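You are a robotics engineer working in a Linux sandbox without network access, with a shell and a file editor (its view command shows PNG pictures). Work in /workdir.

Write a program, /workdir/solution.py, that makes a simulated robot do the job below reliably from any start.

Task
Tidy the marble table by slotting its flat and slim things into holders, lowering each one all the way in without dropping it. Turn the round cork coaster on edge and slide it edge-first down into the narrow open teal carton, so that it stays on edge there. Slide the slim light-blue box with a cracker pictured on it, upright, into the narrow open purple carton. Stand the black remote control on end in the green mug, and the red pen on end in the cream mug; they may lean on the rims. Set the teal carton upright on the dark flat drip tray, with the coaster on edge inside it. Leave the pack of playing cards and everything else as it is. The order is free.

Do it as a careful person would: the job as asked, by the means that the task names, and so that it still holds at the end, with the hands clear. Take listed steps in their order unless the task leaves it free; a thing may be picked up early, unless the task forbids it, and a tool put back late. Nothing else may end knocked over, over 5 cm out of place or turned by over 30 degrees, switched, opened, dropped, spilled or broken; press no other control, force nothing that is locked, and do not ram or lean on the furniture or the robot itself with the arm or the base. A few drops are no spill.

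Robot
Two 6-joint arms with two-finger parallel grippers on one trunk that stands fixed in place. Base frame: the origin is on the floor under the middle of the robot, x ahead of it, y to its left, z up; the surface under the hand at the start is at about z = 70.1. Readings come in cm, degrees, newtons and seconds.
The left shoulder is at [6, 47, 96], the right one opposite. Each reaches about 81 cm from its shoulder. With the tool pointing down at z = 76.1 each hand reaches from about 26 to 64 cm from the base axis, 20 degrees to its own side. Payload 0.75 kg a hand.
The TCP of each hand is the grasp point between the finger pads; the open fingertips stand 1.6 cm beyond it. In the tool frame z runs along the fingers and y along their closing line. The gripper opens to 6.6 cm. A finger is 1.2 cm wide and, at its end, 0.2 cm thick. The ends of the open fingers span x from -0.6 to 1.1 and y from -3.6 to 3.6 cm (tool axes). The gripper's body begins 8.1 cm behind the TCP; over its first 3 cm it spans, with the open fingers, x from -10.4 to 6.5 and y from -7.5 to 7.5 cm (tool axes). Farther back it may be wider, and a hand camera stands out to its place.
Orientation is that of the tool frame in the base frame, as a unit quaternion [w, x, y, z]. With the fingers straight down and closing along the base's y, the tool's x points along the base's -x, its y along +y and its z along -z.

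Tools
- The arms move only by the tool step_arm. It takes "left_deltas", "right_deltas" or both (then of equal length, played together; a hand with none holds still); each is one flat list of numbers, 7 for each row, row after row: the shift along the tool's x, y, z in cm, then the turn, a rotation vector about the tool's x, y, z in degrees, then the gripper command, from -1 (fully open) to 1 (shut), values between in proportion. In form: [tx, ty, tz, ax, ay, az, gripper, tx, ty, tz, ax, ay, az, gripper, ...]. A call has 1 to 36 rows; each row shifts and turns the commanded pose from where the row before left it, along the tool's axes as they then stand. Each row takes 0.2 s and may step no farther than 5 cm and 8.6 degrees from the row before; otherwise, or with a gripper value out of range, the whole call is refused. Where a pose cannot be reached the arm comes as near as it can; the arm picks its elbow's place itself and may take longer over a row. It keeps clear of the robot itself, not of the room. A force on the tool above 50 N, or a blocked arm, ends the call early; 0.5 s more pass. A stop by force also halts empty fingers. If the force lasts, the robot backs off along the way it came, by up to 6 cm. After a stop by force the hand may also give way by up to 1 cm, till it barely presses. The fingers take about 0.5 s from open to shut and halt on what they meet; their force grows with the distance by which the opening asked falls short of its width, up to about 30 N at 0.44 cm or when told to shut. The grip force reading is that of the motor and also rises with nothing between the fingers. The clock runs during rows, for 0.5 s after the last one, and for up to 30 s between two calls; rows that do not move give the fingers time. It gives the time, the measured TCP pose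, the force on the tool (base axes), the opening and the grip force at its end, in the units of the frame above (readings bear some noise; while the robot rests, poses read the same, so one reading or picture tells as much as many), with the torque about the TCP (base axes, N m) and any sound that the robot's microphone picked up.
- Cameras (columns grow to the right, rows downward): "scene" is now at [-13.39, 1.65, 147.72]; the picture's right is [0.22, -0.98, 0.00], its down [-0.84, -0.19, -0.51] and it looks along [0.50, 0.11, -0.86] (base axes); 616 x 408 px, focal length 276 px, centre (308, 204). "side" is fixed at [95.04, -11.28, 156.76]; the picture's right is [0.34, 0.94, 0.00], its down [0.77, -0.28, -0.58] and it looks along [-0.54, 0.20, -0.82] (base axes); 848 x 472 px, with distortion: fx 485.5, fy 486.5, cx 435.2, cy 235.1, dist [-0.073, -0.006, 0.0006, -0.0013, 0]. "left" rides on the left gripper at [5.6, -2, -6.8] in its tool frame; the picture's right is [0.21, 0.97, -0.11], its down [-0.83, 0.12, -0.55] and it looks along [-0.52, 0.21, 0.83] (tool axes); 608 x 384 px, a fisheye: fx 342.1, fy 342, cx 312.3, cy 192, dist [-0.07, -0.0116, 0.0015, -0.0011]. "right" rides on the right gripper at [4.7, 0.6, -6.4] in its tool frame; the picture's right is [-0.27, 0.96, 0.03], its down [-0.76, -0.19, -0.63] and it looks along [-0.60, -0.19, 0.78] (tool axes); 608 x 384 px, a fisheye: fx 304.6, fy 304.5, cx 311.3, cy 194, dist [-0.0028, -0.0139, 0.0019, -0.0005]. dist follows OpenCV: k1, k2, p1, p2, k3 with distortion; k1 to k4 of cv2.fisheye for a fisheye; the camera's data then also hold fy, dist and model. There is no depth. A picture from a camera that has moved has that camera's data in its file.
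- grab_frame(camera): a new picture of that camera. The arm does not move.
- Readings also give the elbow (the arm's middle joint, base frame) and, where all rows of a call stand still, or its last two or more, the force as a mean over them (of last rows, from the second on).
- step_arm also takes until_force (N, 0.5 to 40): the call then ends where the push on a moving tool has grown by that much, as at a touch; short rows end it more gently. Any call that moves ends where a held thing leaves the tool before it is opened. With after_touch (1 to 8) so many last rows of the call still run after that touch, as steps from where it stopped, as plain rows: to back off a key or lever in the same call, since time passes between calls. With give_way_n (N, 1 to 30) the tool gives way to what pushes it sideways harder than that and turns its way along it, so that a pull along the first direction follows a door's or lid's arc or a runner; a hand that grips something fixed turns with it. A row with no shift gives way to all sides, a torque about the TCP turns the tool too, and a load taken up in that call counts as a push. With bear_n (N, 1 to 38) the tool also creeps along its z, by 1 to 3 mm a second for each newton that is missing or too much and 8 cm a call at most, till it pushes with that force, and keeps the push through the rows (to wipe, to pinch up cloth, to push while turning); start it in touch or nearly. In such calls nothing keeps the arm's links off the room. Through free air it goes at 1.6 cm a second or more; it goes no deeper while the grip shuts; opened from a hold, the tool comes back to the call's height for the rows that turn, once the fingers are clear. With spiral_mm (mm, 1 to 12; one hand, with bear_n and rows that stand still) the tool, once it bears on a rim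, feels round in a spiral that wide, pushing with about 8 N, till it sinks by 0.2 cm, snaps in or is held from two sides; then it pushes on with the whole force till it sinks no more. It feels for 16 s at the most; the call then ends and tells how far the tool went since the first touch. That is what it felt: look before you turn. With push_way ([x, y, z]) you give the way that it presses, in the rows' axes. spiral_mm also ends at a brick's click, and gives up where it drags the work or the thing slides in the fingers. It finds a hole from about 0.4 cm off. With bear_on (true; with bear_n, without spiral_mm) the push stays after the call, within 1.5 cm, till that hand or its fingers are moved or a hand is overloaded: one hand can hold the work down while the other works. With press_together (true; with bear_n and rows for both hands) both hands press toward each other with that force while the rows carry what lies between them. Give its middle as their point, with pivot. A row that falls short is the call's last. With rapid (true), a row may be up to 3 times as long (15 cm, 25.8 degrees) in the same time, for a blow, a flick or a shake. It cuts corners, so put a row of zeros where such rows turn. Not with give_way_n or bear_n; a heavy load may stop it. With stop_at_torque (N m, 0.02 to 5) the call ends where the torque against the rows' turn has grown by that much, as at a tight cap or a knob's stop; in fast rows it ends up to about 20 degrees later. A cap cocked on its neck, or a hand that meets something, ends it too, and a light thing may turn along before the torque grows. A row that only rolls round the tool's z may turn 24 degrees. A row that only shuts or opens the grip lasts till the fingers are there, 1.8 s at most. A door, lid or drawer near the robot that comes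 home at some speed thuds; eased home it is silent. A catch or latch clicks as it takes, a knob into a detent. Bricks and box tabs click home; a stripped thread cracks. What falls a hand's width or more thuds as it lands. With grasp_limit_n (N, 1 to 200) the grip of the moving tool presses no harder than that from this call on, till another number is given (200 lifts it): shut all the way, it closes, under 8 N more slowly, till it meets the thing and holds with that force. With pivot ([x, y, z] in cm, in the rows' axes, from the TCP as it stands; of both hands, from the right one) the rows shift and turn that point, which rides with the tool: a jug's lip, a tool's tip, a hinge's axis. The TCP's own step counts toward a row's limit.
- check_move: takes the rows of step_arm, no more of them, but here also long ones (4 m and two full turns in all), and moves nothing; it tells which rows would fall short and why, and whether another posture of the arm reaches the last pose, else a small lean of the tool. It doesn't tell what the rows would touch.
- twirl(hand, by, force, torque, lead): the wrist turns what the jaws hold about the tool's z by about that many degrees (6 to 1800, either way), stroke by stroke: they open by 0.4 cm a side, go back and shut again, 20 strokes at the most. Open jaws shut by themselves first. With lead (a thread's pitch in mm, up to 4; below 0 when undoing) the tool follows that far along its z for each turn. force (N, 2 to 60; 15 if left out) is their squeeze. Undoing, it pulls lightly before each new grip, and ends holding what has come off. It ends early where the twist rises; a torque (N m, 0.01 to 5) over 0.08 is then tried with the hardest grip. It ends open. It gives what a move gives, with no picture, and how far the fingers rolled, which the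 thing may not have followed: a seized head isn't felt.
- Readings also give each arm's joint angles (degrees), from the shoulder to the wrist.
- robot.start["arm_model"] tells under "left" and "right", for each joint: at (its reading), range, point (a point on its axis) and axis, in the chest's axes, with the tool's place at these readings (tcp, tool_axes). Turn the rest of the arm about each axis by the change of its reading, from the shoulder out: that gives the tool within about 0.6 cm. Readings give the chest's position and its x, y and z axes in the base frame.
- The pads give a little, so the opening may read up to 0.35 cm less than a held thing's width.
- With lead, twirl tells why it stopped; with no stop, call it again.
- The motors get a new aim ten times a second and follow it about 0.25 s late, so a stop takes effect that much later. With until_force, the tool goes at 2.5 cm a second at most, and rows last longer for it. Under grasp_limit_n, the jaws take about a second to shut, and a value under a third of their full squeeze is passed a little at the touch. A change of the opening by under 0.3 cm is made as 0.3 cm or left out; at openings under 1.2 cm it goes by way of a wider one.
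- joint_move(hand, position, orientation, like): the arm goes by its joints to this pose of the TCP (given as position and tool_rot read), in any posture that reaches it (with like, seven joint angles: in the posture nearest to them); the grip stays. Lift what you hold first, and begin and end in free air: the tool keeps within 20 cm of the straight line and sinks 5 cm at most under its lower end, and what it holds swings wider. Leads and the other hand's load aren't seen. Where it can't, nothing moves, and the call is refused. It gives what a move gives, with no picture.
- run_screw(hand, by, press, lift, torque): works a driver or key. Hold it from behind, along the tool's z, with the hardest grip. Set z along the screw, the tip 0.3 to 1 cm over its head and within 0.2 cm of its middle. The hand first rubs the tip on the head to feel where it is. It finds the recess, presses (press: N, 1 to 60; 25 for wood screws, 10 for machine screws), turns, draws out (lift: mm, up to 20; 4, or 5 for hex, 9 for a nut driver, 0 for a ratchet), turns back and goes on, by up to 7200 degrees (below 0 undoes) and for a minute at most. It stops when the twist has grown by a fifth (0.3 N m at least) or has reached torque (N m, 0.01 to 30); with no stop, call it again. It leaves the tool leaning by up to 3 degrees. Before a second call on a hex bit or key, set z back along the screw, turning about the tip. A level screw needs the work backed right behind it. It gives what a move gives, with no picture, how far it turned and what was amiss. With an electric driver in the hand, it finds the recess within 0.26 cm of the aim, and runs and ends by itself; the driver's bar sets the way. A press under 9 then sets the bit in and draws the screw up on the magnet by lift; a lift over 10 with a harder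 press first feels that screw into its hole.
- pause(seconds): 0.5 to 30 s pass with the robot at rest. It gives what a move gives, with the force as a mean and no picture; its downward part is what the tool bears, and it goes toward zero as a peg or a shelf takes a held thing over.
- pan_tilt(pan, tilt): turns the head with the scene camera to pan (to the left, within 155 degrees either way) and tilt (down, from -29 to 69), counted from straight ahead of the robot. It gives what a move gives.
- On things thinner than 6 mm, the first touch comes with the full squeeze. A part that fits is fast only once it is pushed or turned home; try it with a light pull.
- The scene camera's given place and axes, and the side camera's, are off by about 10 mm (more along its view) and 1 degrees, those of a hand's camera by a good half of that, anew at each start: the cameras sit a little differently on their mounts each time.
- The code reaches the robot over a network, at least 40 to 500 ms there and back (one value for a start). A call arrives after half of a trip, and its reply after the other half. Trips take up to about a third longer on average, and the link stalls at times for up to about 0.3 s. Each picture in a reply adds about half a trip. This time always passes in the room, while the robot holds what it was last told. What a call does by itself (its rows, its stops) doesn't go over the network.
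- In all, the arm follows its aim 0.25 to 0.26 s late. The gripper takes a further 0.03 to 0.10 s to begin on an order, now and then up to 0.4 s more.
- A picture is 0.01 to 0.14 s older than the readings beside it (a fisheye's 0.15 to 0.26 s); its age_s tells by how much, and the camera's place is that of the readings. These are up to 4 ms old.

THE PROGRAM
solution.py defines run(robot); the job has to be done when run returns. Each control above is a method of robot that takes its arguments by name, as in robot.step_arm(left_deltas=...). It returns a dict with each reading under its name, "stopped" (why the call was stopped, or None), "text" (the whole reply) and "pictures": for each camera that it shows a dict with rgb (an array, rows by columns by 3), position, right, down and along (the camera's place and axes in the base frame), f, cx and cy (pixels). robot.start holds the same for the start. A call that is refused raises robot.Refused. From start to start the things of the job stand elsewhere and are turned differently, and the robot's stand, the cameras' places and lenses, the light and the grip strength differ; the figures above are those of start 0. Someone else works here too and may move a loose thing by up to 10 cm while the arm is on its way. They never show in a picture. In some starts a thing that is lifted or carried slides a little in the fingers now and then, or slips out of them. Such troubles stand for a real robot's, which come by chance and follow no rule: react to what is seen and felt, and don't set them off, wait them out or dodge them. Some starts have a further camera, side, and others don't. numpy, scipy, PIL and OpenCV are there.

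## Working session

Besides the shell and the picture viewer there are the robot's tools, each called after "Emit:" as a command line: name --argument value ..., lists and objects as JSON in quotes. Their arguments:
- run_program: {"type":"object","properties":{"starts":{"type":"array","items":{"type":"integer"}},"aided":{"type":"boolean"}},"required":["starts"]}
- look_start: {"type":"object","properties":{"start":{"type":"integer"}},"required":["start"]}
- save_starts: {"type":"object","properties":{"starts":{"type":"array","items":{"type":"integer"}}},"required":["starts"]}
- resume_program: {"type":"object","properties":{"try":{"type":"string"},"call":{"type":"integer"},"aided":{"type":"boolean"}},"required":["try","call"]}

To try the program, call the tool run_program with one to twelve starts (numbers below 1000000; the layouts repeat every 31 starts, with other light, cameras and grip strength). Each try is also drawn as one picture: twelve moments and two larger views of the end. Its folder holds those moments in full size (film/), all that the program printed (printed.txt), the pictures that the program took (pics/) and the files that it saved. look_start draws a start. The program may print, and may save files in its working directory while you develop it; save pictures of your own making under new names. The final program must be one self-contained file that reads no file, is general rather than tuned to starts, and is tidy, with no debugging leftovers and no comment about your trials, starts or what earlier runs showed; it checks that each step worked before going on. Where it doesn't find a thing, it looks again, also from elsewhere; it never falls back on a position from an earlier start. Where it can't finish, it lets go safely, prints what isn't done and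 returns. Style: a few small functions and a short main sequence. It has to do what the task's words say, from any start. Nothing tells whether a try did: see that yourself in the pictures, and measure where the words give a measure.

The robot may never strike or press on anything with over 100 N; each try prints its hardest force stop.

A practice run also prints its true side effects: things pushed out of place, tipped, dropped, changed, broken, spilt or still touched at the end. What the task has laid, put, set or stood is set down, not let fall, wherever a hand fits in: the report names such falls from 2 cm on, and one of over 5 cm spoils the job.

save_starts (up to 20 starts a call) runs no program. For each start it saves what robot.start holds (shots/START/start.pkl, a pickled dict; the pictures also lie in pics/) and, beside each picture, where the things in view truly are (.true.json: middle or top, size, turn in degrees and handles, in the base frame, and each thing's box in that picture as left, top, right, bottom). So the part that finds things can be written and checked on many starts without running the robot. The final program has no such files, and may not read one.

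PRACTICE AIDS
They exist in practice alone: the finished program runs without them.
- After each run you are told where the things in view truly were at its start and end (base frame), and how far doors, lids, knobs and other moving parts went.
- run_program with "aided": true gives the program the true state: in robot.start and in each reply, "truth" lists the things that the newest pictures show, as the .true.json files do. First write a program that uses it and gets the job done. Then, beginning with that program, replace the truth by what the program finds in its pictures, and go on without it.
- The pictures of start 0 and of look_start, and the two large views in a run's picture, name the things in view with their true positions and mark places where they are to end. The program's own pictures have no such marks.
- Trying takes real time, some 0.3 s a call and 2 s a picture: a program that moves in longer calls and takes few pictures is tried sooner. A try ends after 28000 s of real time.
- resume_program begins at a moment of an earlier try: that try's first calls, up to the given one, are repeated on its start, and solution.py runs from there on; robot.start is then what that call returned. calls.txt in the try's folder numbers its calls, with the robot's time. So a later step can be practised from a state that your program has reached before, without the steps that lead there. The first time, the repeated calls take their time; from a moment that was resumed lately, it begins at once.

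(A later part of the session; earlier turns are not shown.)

Emit:
run_program --starts '[14,15,16,17,18,19,20,21,23,24,25,26]' --aided true

```text
start 14: the program ran to its end; ended at 544 s after 249 calls; force stops 0; side effects: none; picture: runs/017_start14/film.png
truly, at the start (base frame, cm): remote control middle [23.4, -2.3, 72.3], turned -171.0 degrees; mug top [35.9, -18.2, 72.1], turned -143.0 degrees; pen middle [29.4, 6.4, 71.9], turned 83.0 degrees; mug top [51.8, -2.0, 72.1], turned 119.0 degrees; coaster middle [36.0, 40.1, 79.0], turned -90.0 degrees; tea carton top [34.3, 27.5, 71.7], turned -26.0 degrees; cracker box middle [27.1, 55.9, 77.5], turned 97.0 degrees; tea carton top [36.0, 40.1, 71.7], turned 0.0 degrees; peppermint tea box middle [34.3, 27.5, 75.1], turned -26.0 degrees; drip tray middle [65.7, 31.7, 72.2], turned 14.0 degrees; pack of cards middle [34.7, 7.1, 81.8], turned -90.0 degrees; berry tea box middle [36.0, 40.1, 75.1], turned 0.0 degrees; mug middle [38.0, 7.1, 76.1], turned 0.0 degrees; mug middle [50.9, -0.4, 76.1], turned 119.0 degrees; mug middle [34.4, -19.2, 76.1], turned -143.0 degrees; embossed glass middle [57.3, 48.4, 76.6], turned 26.0 degrees
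truly, at the end (base frame, cm): remote control middle [36.8, -19.5, 80.1], turned -144.0 degrees; mug top [35.9, -18.3, 72.1], turned -144.0 degrees; pen middle [51.7, -3.0, 77.9], turned 50.0 degrees; mug top [51.8, -2.0, 72.1], turned 119.0 degrees; coaster middle [64.9, 29.9, 76.7], turned -167.0 degrees; tea carton top [64.8, 29.7, 72.0], turned -167.0 degrees; cracker box middle [36.3, 40.3, 77.8], turned -89.0 degrees; tea carton top [36.0, 40.1, 71.7], turned 0.0 degrees; peppermint tea box middle [64.8, 29.7, 75.4], turned -167.0 degrees; drip tray middle [65.7, 31.7, 72.2], turned 14.0 degrees; embossed glass middle [46.5, 73.1, 76.6], turned -64.0 degrees; embossed glass middle [53.5, 62.1, 76.6], turned -11.0 degrees
truly, parts that move: tea box flap turns from 0 (shut) to 160 (open) degrees: 80 at the start, 80 to 80 on the way, 80 at the end
Trying again: the remote or the green mug has shifted

start 15: the program ran to its end; ended at 610 s after 261 calls; force stops 0; side effects: none; picture: runs/017_start15/film.png
truly, at the start (base frame, cm): remote control middle [28.7, -3.4, 71.2], turned -157.0 degrees; pen middle [28.7, 15.8, 70.8], turned 76.0 degrees; mug top [55.2, -6.5, 71.0], turned 92.0 degrees; coaster middle [40.1, 34.7, 78.1], turned -87.0 degrees; cracker box middle [29.1, 47.1, 76.6], turned 122.0 degrees; tea carton top [40.1, 34.7, 70.6], turned 3.0 degrees; peppermint tea box middle [44.1, 18.5, 74.1], turned 89.0 degrees; drip tray middle [67.9, 23.7, 71.1], turned 8.0 degrees; pack of cards middle [40.4, 1.7, 80.9], turned -87.0 degrees; mug middle [43.6, 1.9, 75.1], turned 3.0 degrees; berry tea box middle [40.1, 34.7, 74.1], turned 3.0 degrees; mug middle [55.1, -4.7, 75.1], turned 92.0 degrees; mug middle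 [30.4, -24.8, 75.1], turned -138.0 degrees; embossed glass middle [59.9, 41.2, 75.4], turned 78.0 degrees; embossed glass middle [52.8, 55.0, 75.4], turned 27.0 degrees; crisp box middle [57.3, -28.6, 72.5], turned -80.0 degrees
truly, at the end (base frame, cm): remote control middle [31.7, -23.8, 79.8], turned -15.0 degrees; mug top [31.7, -23.6, 71.0], turned -138.0 degrees; pen middle [54.7, -8.8, 77.7], turned -98.0 degrees; coaster middle [65.9, 24.3, 75.7], turned -173.0 degrees; tea carton top [66.7, 24.5, 70.9], turned -173.0 degrees; cracker box middle [39.8, 34.9, 76.9], turned 92.0 degrees; peppermint tea box middle [66.7, 24.5, 74.4], turned -173.0 degrees; drip tray middle [67.9, 23.7, 71.1], turned 8.0 degrees; embossed glass middle [51.2, 71.3, 75.4], turned -55.0 degrees
Trying again: the teal carton or the load has shifted

start 16: the program ran to its end; ended at 510 s after 256 calls; force stops 0; side effects: none; picture: runs/017_start16/film.png
truly, at the start (base frame, cm): remote control middle [25.2, -8.6, 72.3], turned -158.0 degrees; mug top [34.8, -32.2, 72.1], turned 75.0 degrees; pen middle [32.5, 4.7, 71.9], turned 160.0 degrees; coaster middle [41.5, 28.1, 79.3], turned -95.0 degrees; tea carton top [42.7, 15.1, 71.7], turned -19.0 degrees; cracker box middle [45.7, 38.8, 77.7], turned 172.0 degrees; tea carton top [41.5, 28.1, 71.7], turned -5.0 degrees; peppermint tea box middle [42.7, 15.1, 75.2], turned -19.0 degrees; drip tray middle [65.6, 13.7, 72.2], turned -101.0 degrees; pack of cards middle [36.9, -4.6, 81.8], turned -95.0 degrees; berry tea box middle [41.5, 28.1, 75.2], turned -5.0 degrees; mug middle [40.2, -4.9, 76.1], turned -5.0 degrees; embossed glass middle [59.4, 39.2, 76.3], turned 0.0 degrees; mug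 middle [53.0, -14.2, 76.1], turned -73.0 degrees; embossed glass middle [56.3, 56.9, 76.3], turned -143.0 degrees; embossed glass middle [70.8, 33.9, 76.3], turned -4.0 degrees
truly, at the end (base frame, cm): remote control middle [34.8, -32.1, 80.8], turned 179.0 degrees; mug top [34.8, -32.2, 72.1], turned 75.0 degrees; pen middle [50.9, -14.1, 78.8], turned -133.0 degrees; mug top [52.4, -12.4, 72.1], turned -73.0 degrees; coaster middle [65.3, 13.1, 76.9], turned 113.0 degrees; tea carton top [65.7, 13.5, 72.0], turned -66.0 degrees; cracker box middle [41.3, 28.1, 78.0], turned -96.0 degrees; tea carton top [41.5, 28.1, 71.7], turned -5.0 degrees; peppermint tea box middle [65.7, 13.5, 75.5], turned -66.0 degrees; drip tray middle [65.6, 13.7, 72.2], turned -101.0 degrees

start 17: the program ran to its end; ended at 540 s after 259 calls; force stops 0; side effects: none; picture: runs/017_start17/film.png
truly, at the start (base frame, cm): remote control middle [30.3, -12.7, 71.7], turned -175.0 degrees; mug top [40.9, -33.0, 71.5], turned 173.0 degrees; pen middle [29.1, 5.6, 71.3], turned 106.0 degrees; mug top [62.5, -12.9, 71.5], turned 109.0 degrees; coaster middle [40.4, 23.8, 78.3], turned -83.0 degrees; tea carton top [45.6, 9.3, 71.1], turned 116.0 degrees; cracker box middle [30.9, 40.4, 76.9], turned 167.0 degrees; tea carton top [40.4, 23.8, 71.1], turned 7.0 degrees; peppermint tea box middle [45.6, 9.3, 74.4], turned 116.0 degrees; drip tray middle [64.1, 15.9, 71.6], turned -156.0 degrees; pack of cards middle [42.8, -9.2, 81.3], turned -83.0 degrees; mug middle [46.0, -8.8, 75.6], turned 7.0 degrees; berry tea box middle [40.4, 23.8, 74.4], turned 7.0 degrees; embossed glass middle [60.9, 34.3, 76.2], turned 9.0 degrees; mug middle [62.0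, -11.2, 75.6], turned 109.0 degrees; mug middle [39.1, -32.8, 75.6], turned 173.0 degrees
truly, at the end (base frame, cm): remote control middle [40.9, -32.9, 80.3], turned -158.0 degrees; mug top [40.9, -33.0, 71.5], turned 173.0 degrees; pen middle [63.1, -12.4, 77.4], turned -123.0 degrees; mug top [62.5, -12.9, 71.5], turned 109.0 degrees; coaster middle [62.6, 15.5, 75.7], turned -45.0 degrees; tea carton top [61.1, 16.3, 71.4], turned -158.0 degrees; cracker box middle [40.7, 23.8, 77.1], turned 97.0 degrees; peppermint tea box middle [61.1, 16.3, 74.7], turned -158.0 degrees; drip tray middle [64.2, 15.9, 71.6], turned -156.0 degrees; embossed glass middle [43.0, 59.5, 76.2], turned -36.0 degrees
truly, parts that move: tea box flap turns from 0 (shut) to 160 (open) degrees: 80 at the start, 80 to 80 on the way, 80 at the end

start 18: the program ran to its end; ended at 519 s after 265 calls; force stops 0; side effects: none; picture: runs/017_start18/film.png
truly, at the start (base frame, cm): remote control middle [25.4, -12.0, 71.5], turned -5.0 degrees; mug top [31.7, -34.6, 71.4], turned -12.0 degrees; pen middle [31.4, 18.9, 71.2], turned -39.0 degrees; mug top [52.7, -10.6, 71.4], turned 106.0 degrees; coaster middle [41.6, 27.9, 78.4], turned -94.0 degrees; tea carton top [33.1, 8.0, 71.0], turned -2.0 degrees; cracker box middle [39.8, 53.4, 76.9], turned -88.0 degrees; tea carton top [41.6, 27.9, 71.0], turned -4.0 degrees; peppermint tea box middle [33.1, 8.0, 74.4], turned -2.0 degrees; drip tray middle [65.3, 14.6, 71.4], turned 82.0 degrees; pack of cards middle [37.6, -4.9, 81.1], turned -94.0 degrees; berry tea box middle [41.6, 27.9, 74.4], turned -4.0 degrees; mug middle [40.9, -5.1, 75.4], turned -4.0 degrees; mug middle [52.2, -8.9,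 75.4], turned 106.0 degrees; embossed glass middle [64.5, 35.0, 76.1], turned 10.0 degrees; embossed glass middle [57.1, 47.1, 76.1], turned 30.0 degrees
truly, at the end (base frame, cm): remote control middle [32.0, -34.6, 80.1], turned -164.0 degrees; mug top [31.7, -34.6, 71.4], turned -12.0 degrees; pen middle [53.2, -11.2, 77.3], turned -48.0 degrees; coaster middle [65.9, 15.5, 76.0], turned 105.0 degrees; tea carton top [65.1, 16.1, 71.3], turned 105.0 degrees; cracker box middle [42.0, 27.9, 77.2], turned -94.0 degrees; peppermint tea box middle [65.1, 16.1, 74.7], turned 105.0 degrees; drip tray middle [65.3, 14.6, 71.4], turned 82.0 degrees

start 19: the program ran to its end; ended at 631 s after 271 calls; force stops 0; side effects: none; picture: runs/017_start19/film.png
truly, at the start (base frame, cm): remote control middle [26.2, -3.2, 72.2], turned 179.0 degrees; mug top [41.9, -27.7, 72.0], turned 47.0 degrees; pen middle [35.3, 15.8, 71.8], turned -156.0 degrees; mug top [56.2, -11.6, 72.0], turned 10.0 degrees; coaster middle [38.1, 25.3, 79.3], turned -85.0 degrees; tea carton top [44.3, 7.0, 71.6], turned 168.0 degrees; cracker box middle [25.8, 40.0, 77.7], turned 162.0 degrees; tea carton top [38.1, 25.3, 71.6], turned 5.0 degrees; peppermint tea box middle [44.3, 7.0, 75.2], turned 168.0 degrees; drip tray middle [67.5, 15.8, 72.1], turned 111.0 degrees; pack of cards middle [39.5, -7.7, 81.8], turned -85.0 degrees; mug middle [42.8, -7.4, 76.1], turned 5.0 degrees; berry tea box middle [38.1, 25.3, 75.2], turned 5.0 degrees; mug middle [43.2, -26.4, 76.1], turned 47.0 degrees; mug middle [57.9, -11.3, 76.1], turned 10.0 degrees; embossed glass middle [49.5, 46.9, 76.2], turned -22.0 degrees
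truly, at the end (base frame, cm): remote control middle [42.0, -27.9, 80.8], turned -144.0 degrees; pen middle [57.3, -9.5, 78.8], turned 72.0 degrees; coaster middle [67.7, 16.1, 76.8], turned -70.0 degrees; tea carton top [66.6, 17.3, 71.9], turned 122.0 degrees; cracker box middle [38.4, 25.0, 78.0], turned -87.0 degrees; tea carton top [37.9, 24.8, 71.6], turned 3.0 degrees; peppermint tea box middle [66.6, 17.3, 75.5], turned 122.0 degrees; drip tray middle [67.5, 15.8, 72.1], turned 111.0 degrees; embossed glass middle [44.0, 58.8, 76.2], turned -74.0 degrees
truly, parts that move: bottle flip cap turns from 0 (shut) to 150 (open) degrees: 128 at the start, 128 to 128 on the way, 128 at the end
Trying again: the remote or the load has shifted

start 20: the program ran to its end; ended at 539 s after 246 calls; force stops 0; side effects: none; picture: runs/017_start20/film.png
truly, at the start (base frame, cm): remote control middle [33.9, -13.3, 70.9], turned 13.0 degrees; mug top [40.6, -32.7, 70.7], turned 102.0 degrees; pen middle [32.9, 3.9, 70.5], turned -156.0 degrees; coaster middle [42.0, 27.9, 78.1], turned -84.0 degrees; tea carton top [48.2, 11.9, 70.3], turned -30.0 degrees; cracker box middle [38.5, 47.3, 76.5], turned 96.0 degrees; tea carton top [42.0, 27.9, 70.3], turned 6.0 degrees; peppermint tea box middle [48.2, 11.9, 73.9], turned -30.0 degrees; drip tray middle [67.4, 18.8, 70.8], turned -83.0 degrees; pack of cards middle [44.2, -5.0, 80.4], turned -84.0 degrees; mug middle [47.4, -4.7, 74.8], turned 6.0 degrees; berry tea box middle [42.0, 27.9, 73.9], turned 6.0 degrees; embossed glass middle [51.5, 43.4, 75.4], turned -60.0 degrees; mug middle [40.2, -31.0, 74.8], turned 102.0 degrees; mug middle [62.3, -11.5, 74.8], turned -1.0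 degrees; embossed glass middle [62.0, 38.0, 75.4], turned 63.0 degrees
truly, at the end (base frame, cm): remote control middle [40.6, -32.8, 79.5], turned 23.0 degrees; pen middle [61.5, -11.9, 76.6], turned -3.0 degrees; coaster middle [62.8, 19.6, 75.4], turned -126.0 degrees; tea carton top [64.1, 21.4, 70.6], turned 96.0 degrees; cracker box middle [42.1, 28.2, 76.8], turned -83.0 degrees; tea carton top [42.0, 27.9, 70.3], turned 6.0 degrees; peppermint tea box middle [64.1, 21.4, 74.2], turned 96.0 degrees; drip tray middle [67.4, 18.8, 70.8], turned -83.0 degrees; embossed glass middle [46.5, 66.1, 75.4], turned -114.0 degrees
truly, parts that move: bottle flip cap turns from 0 (shut) to 150 (open) degrees: 128 at the start, 128 to 128 on the way, 128 at the end

start 21: the program ran to its end; ended at 673 s after 301 calls; force stops 0; side effects: none; picture: runs/017_start21/film.png
truly, at the start (base frame, cm): remote control middle [27.6, -17.2, 70.7], turned -1.0 degrees; pen middle [30.7, -4.4, 70.3], turned 167.0 degrees; mug top [58.1, -23.5, 70.5], turned 177.0 degrees; coaster middle [41.9, 20.0, 77.8], turned -93.0 degrees; tea carton top [40.2, 5.5, 70.1], turned 93.0 degrees; cracker box middle [34.7, 44.3, 76.2], turned -38.0 degrees; tea carton top [41.9, 20.0, 70.1], turned -3.0 degrees; peppermint tea box middle [40.2, 5.5, 73.6], turned 93.0 degrees; drip tray middle [59.6, 6.7, 70.6], turned -85.0 degrees; pack of cards middle [38.5, -12.8, 80.3], turned -93.0 degrees; mug middle [41.8, -13.0, 74.6], turned -3.0 degrees; berry tea box middle [41.9, 20.0, 73.6], turned -3.0 degrees; mug middle [40.6, -28.4, 74.6], turned -100.0 degrees; embossed glass middle [55.9, 34.1, 74.6], turned 3.0 degrees; mug middle [56.3, -23.4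, 74.6], turned 177.0 degrees; embossed glass middle [65.5, 26.8, 74.6], turned -2.0 degrees
truly, at the end (base frame, cm): remote control middle [40.6, -26.4, 79.3], turned 61.0 degrees; pen middle [59.0, -25.7, 77.3], turned -72.0 degrees; coaster middle [59.5, 6.5, 75.3], turned -79.0 degrees; tea carton top [59.0, 8.1, 70.4], turned 107.0 degrees; cracker box middle [42.1, 19.8, 76.5], turned 86.0 degrees; tea carton top [41.8, 19.9, 70.1], turned -4.0 degrees; peppermint tea box middle [59.0, 8.1, 73.9], turned 107.0 degrees; drip tray middle [59.6, 6.7, 70.6], turned -85.0 degrees
Trying again: the pen or the load has shifted

start 23: the program ran to its end; ended at 529 s after 271 calls; force stops 0; side effects: none; picture: runs/017_start23/film.png
truly, at the start (base frame, cm): remote control middle [22.8, -10.0, 71.6], turned -7.0 degrees; mug top [29.9, -33.0, 71.5], turned -162.0 degrees; pen middle [24.9, 11.5, 71.3], turned 70.0 degrees; mug top [52.3, -12.2, 71.5], turned 18.0 degrees; coaster middle [39.5, 25.9, 78.8], turned -91.0 degrees; tea carton top [37.7, 10.8, 71.1], turned 64.0 degrees; cracker box middle [37.8, 37.1, 77.2], turned 12.0 degrees; tea carton top [39.5, 25.9, 71.1], turned -1.0 degrees; peppermint tea box middle [37.7, 10.8, 74.6], turned 64.0 degrees; drip tray middle [63.8, 11.8, 71.5], turned -171.0 degrees; pack of cards middle [37.5, -7.0, 81.1], turned -91.0 degrees; mug middle [40.7, -7.1, 75.5], turned -1.0 degrees; berry tea box middle [39.5, 25.9, 74.6], turned -1.0 degrees; mug middle [54.0, -11.6, 75.5], turned 18.0 degrees; mug middle [28.2, -33.5, 75.5], turned -162.0 degrees; embossed glass middle [66.2, 31.3, 75.8], turned -30.0 degrees
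truly, at the end (base frame, cm): remote control middle [30.2, -31.0, 80.0], turned -8.0 degrees; mug top [29.9, -32.9, 71.5], turned -162.0 degrees; pen middle [53.0, -12.5, 77.3], turned 175.0 degrees; mug top [52.3, -12.2, 71.5], turned 18.0 degrees; coaster middle [62.2, 11.3, 76.3], turned 177.0 degrees; tea carton top [62.6, 11.5, 71.4], turned -2.0 degrees; cracker box middle [39.5, 25.7, 77.5], turned -90.0 degrees; peppermint tea box middle [62.6, 11.5, 74.9], turned -2.0 degrees; drip tray middle [63.8, 11.8, 71.5], turned -171.0 degrees; embossed glass middle [50.1, 62.5, 75.8], turned -88.0 degrees
truly, parts that move: tea box flap turns from 0 (shut) to 160 (open) degrees: 79.9 at the start, 79.9 to 79.9 on the way, 79.9 at the end
Trying again: the remote does not show where it should
Trying again: the remote has been moved

start 24: the program ran to its end; ended at 545 s after 273 calls; force stops 0; side effects: none; picture: runs/017_start24/film.png
truly, at the start (base frame, cm): remote control middle [24.8, -5.6, 72.3], turned 174.0 degrees; mug top [33.1, -33.6, 72.1], turned -116.0 degrees; pen middle [39.4, 3.5, 71.9], turned 2.0 degrees; mug top [53.8, -9.2, 72.1], turned -14.0 degrees; coaster middle [43.6, 27.7, 79.3], turned -97.0 degrees; tea carton top [33.4, 15.1, 71.7], turned -92.0 degrees; cracker box middle [32.2, 49.3, 77.8], turned 16.0 degrees; tea carton top [43.6, 27.7, 71.7], turned -7.0 degrees; peppermint tea box middle [33.4, 15.1, 75.2], turned -92.0 degrees; drip tray middle [65.7, 12.2, 72.2], turned 82.0 degrees; pack of cards middle [38.2, -4.8, 81.9], turned -97.0 degrees; mug middle [41.4, -5.2, 76.2], turned -7.0 degrees; berry tea box middle [43.6, 27.7, 75.2], turned -7.0 degrees; embossed glass middle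 [59.6, 46.9, 76.5], turned -65.0 degrees; mug middle [55.5, -9.6, 76.2], turned -14.0 degrees; embossed glass middle [66.0, 35.8, 76.5], turned -4.0 degrees
truly, at the end (base frame, cm): remote control middle [33.2, -33.7, 80.9], turned 173.0 degrees; mug top [33.1, -33.6, 72.1], turned -116.0 degrees; pen middle [53.8, -9.9, 78.0], turned 88.0 degrees; mug top [53.8, -9.2, 72.1], turned -14.0 degrees; coaster middle [64.6, 11.7, 76.9], turned 117.0 degrees; tea carton top [65.6, 10.5, 72.0], turned -60.0 degrees; cracker box middle [43.5, 27.6, 78.1], turned 84.0 degrees; peppermint tea box middle [65.6, 10.5, 75.5], turned -60.0 degrees; drip tray middle [65.7, 12.2, 72.2], turned 82.0 degrees

start 25: the program ran to its end; ended at 670 s after 282 calls; force stops 0; side effects: none; picture: runs/017_start25/film.png
truly, at the start (base frame, cm): remote control middle [28.7, -8.3, 72.1], turned 2.0 degrees; mug top [32.5, -30.0, 71.9], turned -60.0 degrees; pen middle [27.2, 17.1, 71.7], turned 104.0 degrees; mug top [59.4, -11.1, 71.9], turned 100.0 degrees; coaster middle [43.8, 27.4, 79.0], turned -91.0 degrees; tea carton top [44.9, 11.1, 71.5], turned -113.0 degrees; cracker box middle [46.2, 39.7, 77.5], turned 81.0 degrees; tea carton top [43.8, 27.4, 71.5], turned -1.0 degrees; peppermint tea box middle [44.9, 11.1, 75.0], turned -113.0 degrees; drip tray middle [65.4, 16.2, 72.0], turned 80.0 degrees; pack of cards middle [41.8, -5.6, 81.7], turned -91.0 degrees; berry tea box middle [43.8, 27.4, 75.0], turned -1.0 degrees; mug middle [45.1, -5.6, 76.0], turned -1.0 degrees; embossed glass middle [67.9, 35.6, 76.6], turned 32.0 degrees; embossed glass middle [63.0, 46.1, 76.6], turned -32.0 degrees; mug middle [33.4, -31.6, 76.0],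 turned -60.0 degrees
truly, at the end (base frame, cm): remote control middle [32.7, -30.0, 80.7], turned 173.0 degrees; mug top [32.5, -30.0, 71.9], turned -60.0 degrees; pen middle [59.8, -10.5, 77.8], turned -140.0 degrees; coaster middle [64.7, 18.7, 76.5], turned 158.0 degrees; tea carton top [66.0, 19.3, 71.8], turned -63.0 degrees; cracker box middle [43.9, 27.4, 77.7], turned -90.0 degrees; tea carton top [43.7, 27.2, 71.5], turned -1.0 degrees; peppermint tea box middle [66.0, 19.3, 75.3], turned -63.0 degrees; drip tray middle [65.4, 16.2, 72.0], turned 80.0 degrees
Trying again: the cream mug or the load has shifted
Trying again: the cream mug or the load has shifted

start 26: the program ran to its end; ended at 583 s after 291 calls; force stops 0; side effects: none; picture: runs/017_start26/film.png
truly, at the start (base frame, cm): remote control middle [28.2, -46.7, 71.4], turned -179.0 degrees; mug top [32.8, -68.0, 71.2], turned -27.0 degrees; pen middle [30.1, -28.7, 71.0], turned 42.0 degrees; coaster middle [41.5, -11.1, 78.2], turned -92.0 degrees; tea carton top [42.1, -26.9, 70.8], turned -73.0 degrees; cracker box middle [31.2, 8.9, 76.7], turned -126.0 degrees; tea carton top [41.5, -11.1, 70.8], turned -2.0 degrees; peppermint tea box middle [42.1, -26.9, 74.2], turned -73.0 degrees; drip tray middle [67.9, -23.1, 71.3], turned -178.0 degrees; pack of cards middle [38.6, -44.0, 80.9], turned -92.0 degrees; berry tea box middle [41.5, -11.1, 74.2], turned -2.0 degrees; mug middle [41.9, -44.1, 75.3], turned -2.0 degrees; mug middle [56.6, -50.2, 75.3], turned 98.0 degrees; embossed glass middle [55.5, 9.8, 75.6], turned 2.0 degrees; mug middle [34.4, -68.8, 75.3], turned -27.0 degrees; embossed glass middle [52.9, 23.0, 75.6], turned -116.0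 degrees
truly, at the end (base frame, cm): remote control middle [33.0, -67.7, 80.0], turned 127.0 degrees; mug top [32.8, -68.0, 71.2], turned -27.0 degrees; pen middle [57.0, -51.8, 78.3], turned -20.0 degrees; mug top [56.9, -51.9, 71.2], turned 98.0 degrees; coaster middle [65.4, -24.2, 75.9], turned 180.0 degrees; tea carton top [66.1, -24.6, 71.1], turned -180.0 degrees; cracker box middle [41.3, -10.8, 77.0], turned -93.0 degrees; tea carton top [41.6, -11.0, 70.8], turned -2.0 degrees; peppermint tea box middle [66.1, -24.6, 74.5], turned -180.0 degrees; drip tray middle [67.9, -23.3, 71.3], turned -178.0 degrees; mug middle [34.4, -68.8, 75.3], turned -27.0 degrees; pack of cards middle [38.6, -44.0, 80.9], turned -92.0 degrees
```

```bash
cd /workdir && wc -l src/*.py && cat dev/build.sh && cat dev/hooks.py && cat src/h_jobs.py
```

```text
  119 src/a_geometry.py
  154 src/b_shapes.py
  172 src/c_view.py
  468 src/d_world.py
   91 src/e_room.py
  183 src/f_arm.py
  212 src/g_plan.py
  293 src/h_jobs.py
 1692 total
#!/bin/bash
cd /workdir
if [ $# -eq 0 ]; then cat src/*.py | grep -vE '^\s+(TRACE|NOTE)\(' > solution.py; else cat src/*.py "$@" > solution.py; fi
python3 -c "import ast;ast.parse(open('solution.py').read())"; wc -l solution.py
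import pickle,time,traceback
exec(open('/workdir/dev/truth.py').read())
LOG=[];SAVE_LOG=True
class Tap:
    def __init__(s,r): s.r=r;s.last=None
    def __getattr__(s,k): return getattr(s.r,k)
    def grab_frame(s,camera): s.last=s.r.grab_frame(camera=camera);return s.last
def state(w):
    d={k:v for k,v in w.__dict__.items() if k not in('robot','views','belief','clutter')};d['mean']=w.belief.mean;d['cov']=w.belief.cov;d['bits']=np.packbits(w.clutter)
    return pickle.dumps(d)
def NOTE(*a): print(*a,file=open('notes.txt','a'))
def TRACE(w,name,view,fit,proof,pose,std):
    if name in w.lost: NOTE('      try',name,place(w.parent(name)@pose,SHAPES[name].middle)[0].round(1),'sup %.2f share %.2f match %.2f'%(fit.support,fit.share,fit.match))
_init=World.__init__
def init(w,robot): _init(w,Tap(robot));globals()['W']=w
World.__init__=init
_look=World.look
TN={'remote':'remote control','teal carton':'peppermint tea box','purple carton':'berry tea box'}
G=None
def look(w,camera):
    global G
    st=state(w);K=dict(w.known);B={k:w.middle(k) for k in K}
    seen=_look(w,camera);r=w.robot.last;i=len(LOG);LOG.append(0)
    p=dict(r['pictures'][camera]);cv2.imwrite(f'o{i:03d}.jpg',overlay(w,camera,p,seen))
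    if SAVE_LOG: p['rgb']=cv2.imencode('.png',p['rgb'])[1];pickle.dump((camera,p,st,r.get('truth')),open(f'l{i:03d}.pkl','wb'))
    if i==13 and 'truth' in r: G=align(w,true_poses(w.robot.start['truth']))
    tr=[f'NEW {k} {(w.middle(k)-B.get(k,0)).round(1)}' for k in w.known if K.get(k) is not w.known[k] and k not in w.inside]
    for n,side in w.held.items():
        for t in r.get('truth',[]):
            if t['name']==TN.get(n,n):
                c=place(inv(G@w.tool(side)),np.array([t['centre']]))[0];e=place(inv(w.tool(side))@w.body(n),SHAPES[n].middle*[0,0,1])[0]
                tr.append(f"T:{c.round(1)} err {(c-e).round(1)} tilt {t['tilt']} z{t['foot_top_z'][0]}")
    NOTE(f'  pic {i}',camera[0],round(w.reply['time_s']),' '.join(n[:4]+('*' if n in w.held else '') for n in SHAPES if n in seen),'LOST' if w.lost else '',w.lost or '',*tr)
    return seen
World.look=look
_follow=Arm.follow
def follow(a,path,**o):
    _follow(a,path,**o);m=a.joints()-a.wanted
    NOTE('         move',a.side[0],len(path),'to',a.wanted.round(0),'miss',(tool_pose(a.side,a.joints())-tool_pose(a.side,a.wanted))[:3,3].round(2),'w',a.width())
Arm.follow=follow
def wrapf(n):
    f=globals()[n]
    def g(*a,**k):
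        NOTE('>',n,*[x for x in a if isinstance(x,str)])
        try: return f(*a,**k)
        except Setback as e: NOTE('! SETBACK',n,e);raise
    globals()[n]=g
for n in ('pick','push','slot_in','set_down','let_go','survey'): wrapf(n)
# ---------------------------------------------------------------- the job

HOVER = 4.5


def take_turn(arms, side):
    """The arm on this side, with the other one out of its way."""
    for arm in arms.values():
        if arm.side != side:
            arm.park()
    return arms[side]


def survey(world, arms, margin):
    """Look over the table with each hand's camera, to a margin beyond the things known so far."""
    ys = [world.middle(name)[Y] for name in world.known] or [-40, 40]
    points = lattice([22, 68], [min(ys) - margin, max(ys) + margin], [world.table()] * 2, 5)
    weights = np.ones(len(points))
    for side in arms:
        arm = take_turn(arms, side)
        for _ in range(5):
            closeness = weights / (1 + (norm(points - SHOULDER[side], axis=1) / 60)**6)
            near = facing(side, closeness @ points / closeness.sum())
            weights *= 1 - 0.6 * arm.aim_at(points, near, 30, lambda eyes: weights)
            world.look(side)
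    arm.park()
    world.look("scene")


def first_look(world):
    world.reply = world.robot.pan_tilt(pan=world.reply["head pan, tilt"][0], tilt=52)
    for camera in ("scene", *SHOULDER):
        world.look(camera)


def find(world, arms, name):
    """Look farther and farther afield for a thing whose place is not known."""
    if world.missing(name):
        world.look("scene")
    for world.searches[name], margin in enumerate((10, 25, 40)):
        if world.missing(name):
            survey(world, arms, margin)
    world.searches[name] = 0
    if world.missing(name):
        raise Setback(f"the {name} is nowhere to be seen")


def points_round(world, names, count):
    """Points that take in these things with a margin."""
    points = np.vstack([place(world.body(name), SHAPES[name].points) for name in names])
    return (points + 0.3 * (points - points.mean(0)))[::len(points) // count]


def inspect(world, arm, name, tool):
    """Look at a thing from near a tool pose, then from elsewhere, until it is seen."""
    near = world.joints(arm.side, tool)
    near = near if joint_room(near) > 0 else facing(arm.side, world.middle(name))
    for freedom in (10, 20, 30):
        arm.aim_at(points_round(world, [world.inside.get(name, name)], 40), near, freedom)
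        if name in world.look(arm.side):
            return
        world.look("scene")
    world.put(name, world.pose(name), UNSEATED)
    world.lost.add(name)
    raise Setback(f"the {name} is not where it was")


def confirm(world, arm, name, target):
    """Look that a thing has stayed where it was; gives whether it was seen, and how far the tool
    is from target()."""
    before = target()
    seen = world.look(arm.side)
    if world.held:
        seen |= world.look(OTHER[arm.side])
    if not seen >= {name, *world.held}:
        seen |= world.look("scene")
    change = step_between(before, target())
    miss = step_between(world.tool(arm.side), target())
    NOTE("confirm", name, name in seen, change.round(1), miss.round(1))
    if name in world.lost or norm(change[:3]) > 2 or norm(change[3:]) > 10:
        raise Setback(f"the {name} or the load has shifted")
    return name in seen, norm(miss[:3]) + 0.05 * norm(miss[3:])


def home_in(world, arm, name, target):
    """Take the tool to target(), which is reckoned anew after each look at the named thing.
    The first time that it does not show from there, it is looked for from elsewhere."""
    arm.slide(target())
    for _ in range(3):
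        arm.settle()
        seen, miss = confirm(world, arm, name, target)
        if not seen and name not in world.doubted:
            world.doubted.add(name)
            raise Setback(f"the {name} does not show where it should")
        arm.slide(target())
        if miss < 0.7:
            break
    world.doubted.discard(name)
    arm.settle()


def reach_for(world, arm, name, approach, opening):
    """Bring the fingers down to a thing, to the pose approach in its axes."""
    def target():
        return world.pose(name) @ approach

    def hover():
        return target() @ shift(z=-BACK_OFF) if name == "coaster" else shift(z=HOVER) @ target()

    planned, arm.opening = target(), opening
    inspect(world, arm, name, shift(z=LIFT) @ target())
    change = step_between(planned, target())
    if norm(change[:3]) > 1 or norm(change[3:]) > 8:
        raise Setback(f"the {name} has been moved")
    arm.travel(world.joints(arm.side, shift(z=LIFT) @ target()))
    arm.way_out = [hover(), shift(z=4) @ hover(), shift(z=LIFT) @ target()]
    arm.slide(arm.way_out[1])
    confirm(world, arm, name, hover)
    home_in(world, arm, name, hover)
    arm.slide(target(), pace=0.6, free=False)
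    if confirm(world, arm, name, target)[1] > 1.3:
        raise Setback(f"the fingers did not get to the {name}")


def check_grip(world, arm, name):
    """Make sure that a thing is still between the fingers."""
    if name in world.held and arm.width() < 0.5 * JOBS[name].width:
        world.put(name, world.pose(name), UNSEATED)
        world.lost.add(name)
    if name not in world.held:
        raise Setback(f"the {name} slipped out of the fingers")


def pick(world, arm, name, plan):
    """Grasp a thing and lift it. The coaster is raised as the fingers level it, and a hand that
    leans sideways sinks as its lower finger closes."""
    job = JOBS[name]
    reach_for(world, arm, name, plan.approach, job.opening)
    tool = world.tool(arm.side, q=arm.wanted)
    upright = abs(tool[Z, Y])
    rise = (5.8 * np.tan(np.arccos(upright)) if name == "coaster"
            else -upright * (job.opening - job.width) / 2)
    arm.opening = 0.0
    arm.slide(shift(z=rise) @ tool, pace=0.5, free=False, grasp_limit_n=job.force)
    arm.grip(0.0)
    if not 0.5 * job.width < arm.width() < 1.1 * job.width + 0.7:
        arm.slide(tool, pace=0.5, free=False)
        arm.grip(job.opening)
        raise Setback(f"the fingers missed the {name}")
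    x, _, z = (inv(world.tool(arm.side)) @ world.pose(name) @ plan.hold)[:3, 3]
    short = np.eye(4) if name == "coaster" else shift(x, 0, z)
    world.put(name, world.tool(arm.side) @ short @ inv(plan.hold), IN_GRIP, arm.side)
    NOTE(world.look(arm.side))
    arm.way_out = [shift(z=LIFT) @ tool]
    arm.withdraw()
    check_grip(world, arm, name)
    world.look(arm.side)


def push(world, arm, name, plan):
    reach_for(world, arm, name, plan.approach, 0.0)
    end = world.pose(name) @ plan.goal
    arm.way_out = [shift(z=LIFT) @ end]
    arm.slide(end, pace=0.4, free=False)
    arm.withdraw()
    inspect(world, arm, name, world.tool(arm.side))


def present_hold(world, name):
    return inv(world.pose(name)) @ world.tool(world.held[name])


def let_go(world, arm, name, holder=None):
    """Open the fingers round a thing that has been set down, and take the hand clear."""
    check_grip(world, arm, name)
    tool = world.tool(arm.side)
    world.put(name, world.pose(name), IN_HOLDER, holder)
    arm.grip(min(arm.width() + 2.4, OPEN))
    back = tool @ shift(z=-BACK_OFF)
    arm.way_out = [back, shift(z=min(JOBS[name].depth, 6)) @ back]
    arm.withdraw()
    if name not in world.look(OTHER[arm.side]) and name not in world.look("scene"):
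        inspect(world, arm, name, shift(z=LIFT) @ tool)


def set_down(world, arm, name, pose):
    """Put a held thing on the table."""
    tool = pose @ present_hold(world, name)
    arm.travel(world.joints(arm.side, shift(z=LIFT) @ tool))
    world.look(arm.side)
    arm.way_out = [shift(z=LIFT) @ tool]
    arm.slide(shift(z=2) @ pose @ present_hold(world, name))
    arm.slide(pose @ present_hold(world, name), pace=0.4, free=False)
    let_go(world, arm, name)


def best_seat(world, name):
    """The pose in its holder's axes in which the held thing is best set."""
    room = Room(world, name)
    goals, cost = goals_for(world, room, name)
    cost += setting_cost(room, name, world.held[name], goals @ present_hold(world, name))
    if np.isinf(cost.min()):
        raise Setback(f"the {name} cannot be put in as it is held")
    return inv(world.pose(HOLDER[name])) @ goals[cost.argmin()]


def slot_in(world, arms, name):
    """Lower a held thing all the way into its holder, with the other hand watching, and let go."""
    arm = take_turn(arms, world.held[name])
    holder, depth = HOLDER[name], JOBS[name].depth

    def seated(height=0.0):
        return shift(z=height) @ world.pose(holder) @ seat @ present_hold(world, name)

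    seat = best_seat(world, name)
    inspect(world, arm, holder, seated(depth + 5))
    seat = best_seat(world, name)
    arm.travel(world.joints(arm.side, seated(depth + 5)))
    arm.way_out = [seated(depth + 5)]
    arms[OTHER[arm.side]].watch(points_round(world, [name, holder], 24))
    confirm(world, arm, holder, seated)
    if norm(step_between(arm.way_out[0], seated(depth + 5)) / [2, 2, 2, 8, 8, 8]) > 1:
        raise Setback(f"the {name} or the {holder} has shifted")
    home_in(world, arm, holder, lambda: seated(depth + 1.5))
    arm.way_out = [seated(depth + 1.5), seated(depth + 5)]
    for height in sorted({max(depth - 1.7, 1.2), 1.2}, reverse=True):
        arm.slide(seated(height), pace=0.6, free=False)
        confirm(world, arm, holder, seated)
        sinking = world.tool(arm.side)[Z, 3] - seated()[Z, 3]
        if sinking > height + 1.3:
            raise Setback(f"the {name} caught on the {holder}")
    arm.slide(shift(z=-sinking) @ world.tool(arm.side), pace=0.3, free=False)
    let_go(world, arm, name, None if holder == "tray" else holder)


def advance(world, arms, name):
    """Make one move that brings a thing into its holder, or to where that can be done."""
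    for needed in [name, HOLDER[name]] + ["purple carton"] * (name == "coaster"):
        find(world, arms, needed)
    if name == "cracker box" and norm(world.middle("coaster") - world.middle("purple carton")) < 8:
        raise Setback("the coaster still covers the purple carton")
    if name not in world.held:
        plan = make_plan(world, name)
        NOTE("PLAN", name, plan.side, round(plan.cost, 1), plan.hold is None, plan.goal is not None)
        if np.isinf(plan.cost):
            raise Setback(f"there is no room to take the {name}")
        arm = take_turn(arms, plan.side)
        if plan.hold is None:
            return push(world, arm, name, plan)
        pick(world, arm, name, plan)
        if plan.goal is not None:
            return set_down(world, arm, name, plan.goal)
    return slot_in(world, arms, name)


def is_done(world, name):
    if world.missing(name) or world.missing(HOLDER[name]) or name in world.held:
        return False
    if name == "teal carton":
        foot = place(inv(world.pose("tray")) @ world.body(name), SHAPES[name].corners)
        return bool((np.abs(foot[:, :2]) < [11.8, 7.8]).all())
    return name in world.inside


def stow(world, arms, name):
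    for _ in range(7):
        if is_done(world, name):
            return
        try:
            advance(world, arms, name)
        except Setback as setback:
            print(f"Trying again: {setback}")
            for arm in arms.values():
                with suppress(Setback):
                    arm.withdraw()
            if name in world.held:
                with suppress(Setback):
                    check_grip(world, arms[world.held[name]], name)


def run(robot):
    world = World(robot)
    arms = {side: Arm(world, side) for side in SHOULDER}
    first_look(world)
    survey(world, arms, 15)
    for name in JOBS:
        stow(world, arms, name)
    for arm in arms.values():
        arm.park()
    world.look("scene")
    for name, job in JOBS.items():
        if not is_done(world, name):
            print(f"Not done: the {name} is not in the {HOLDER[name]}.")
```

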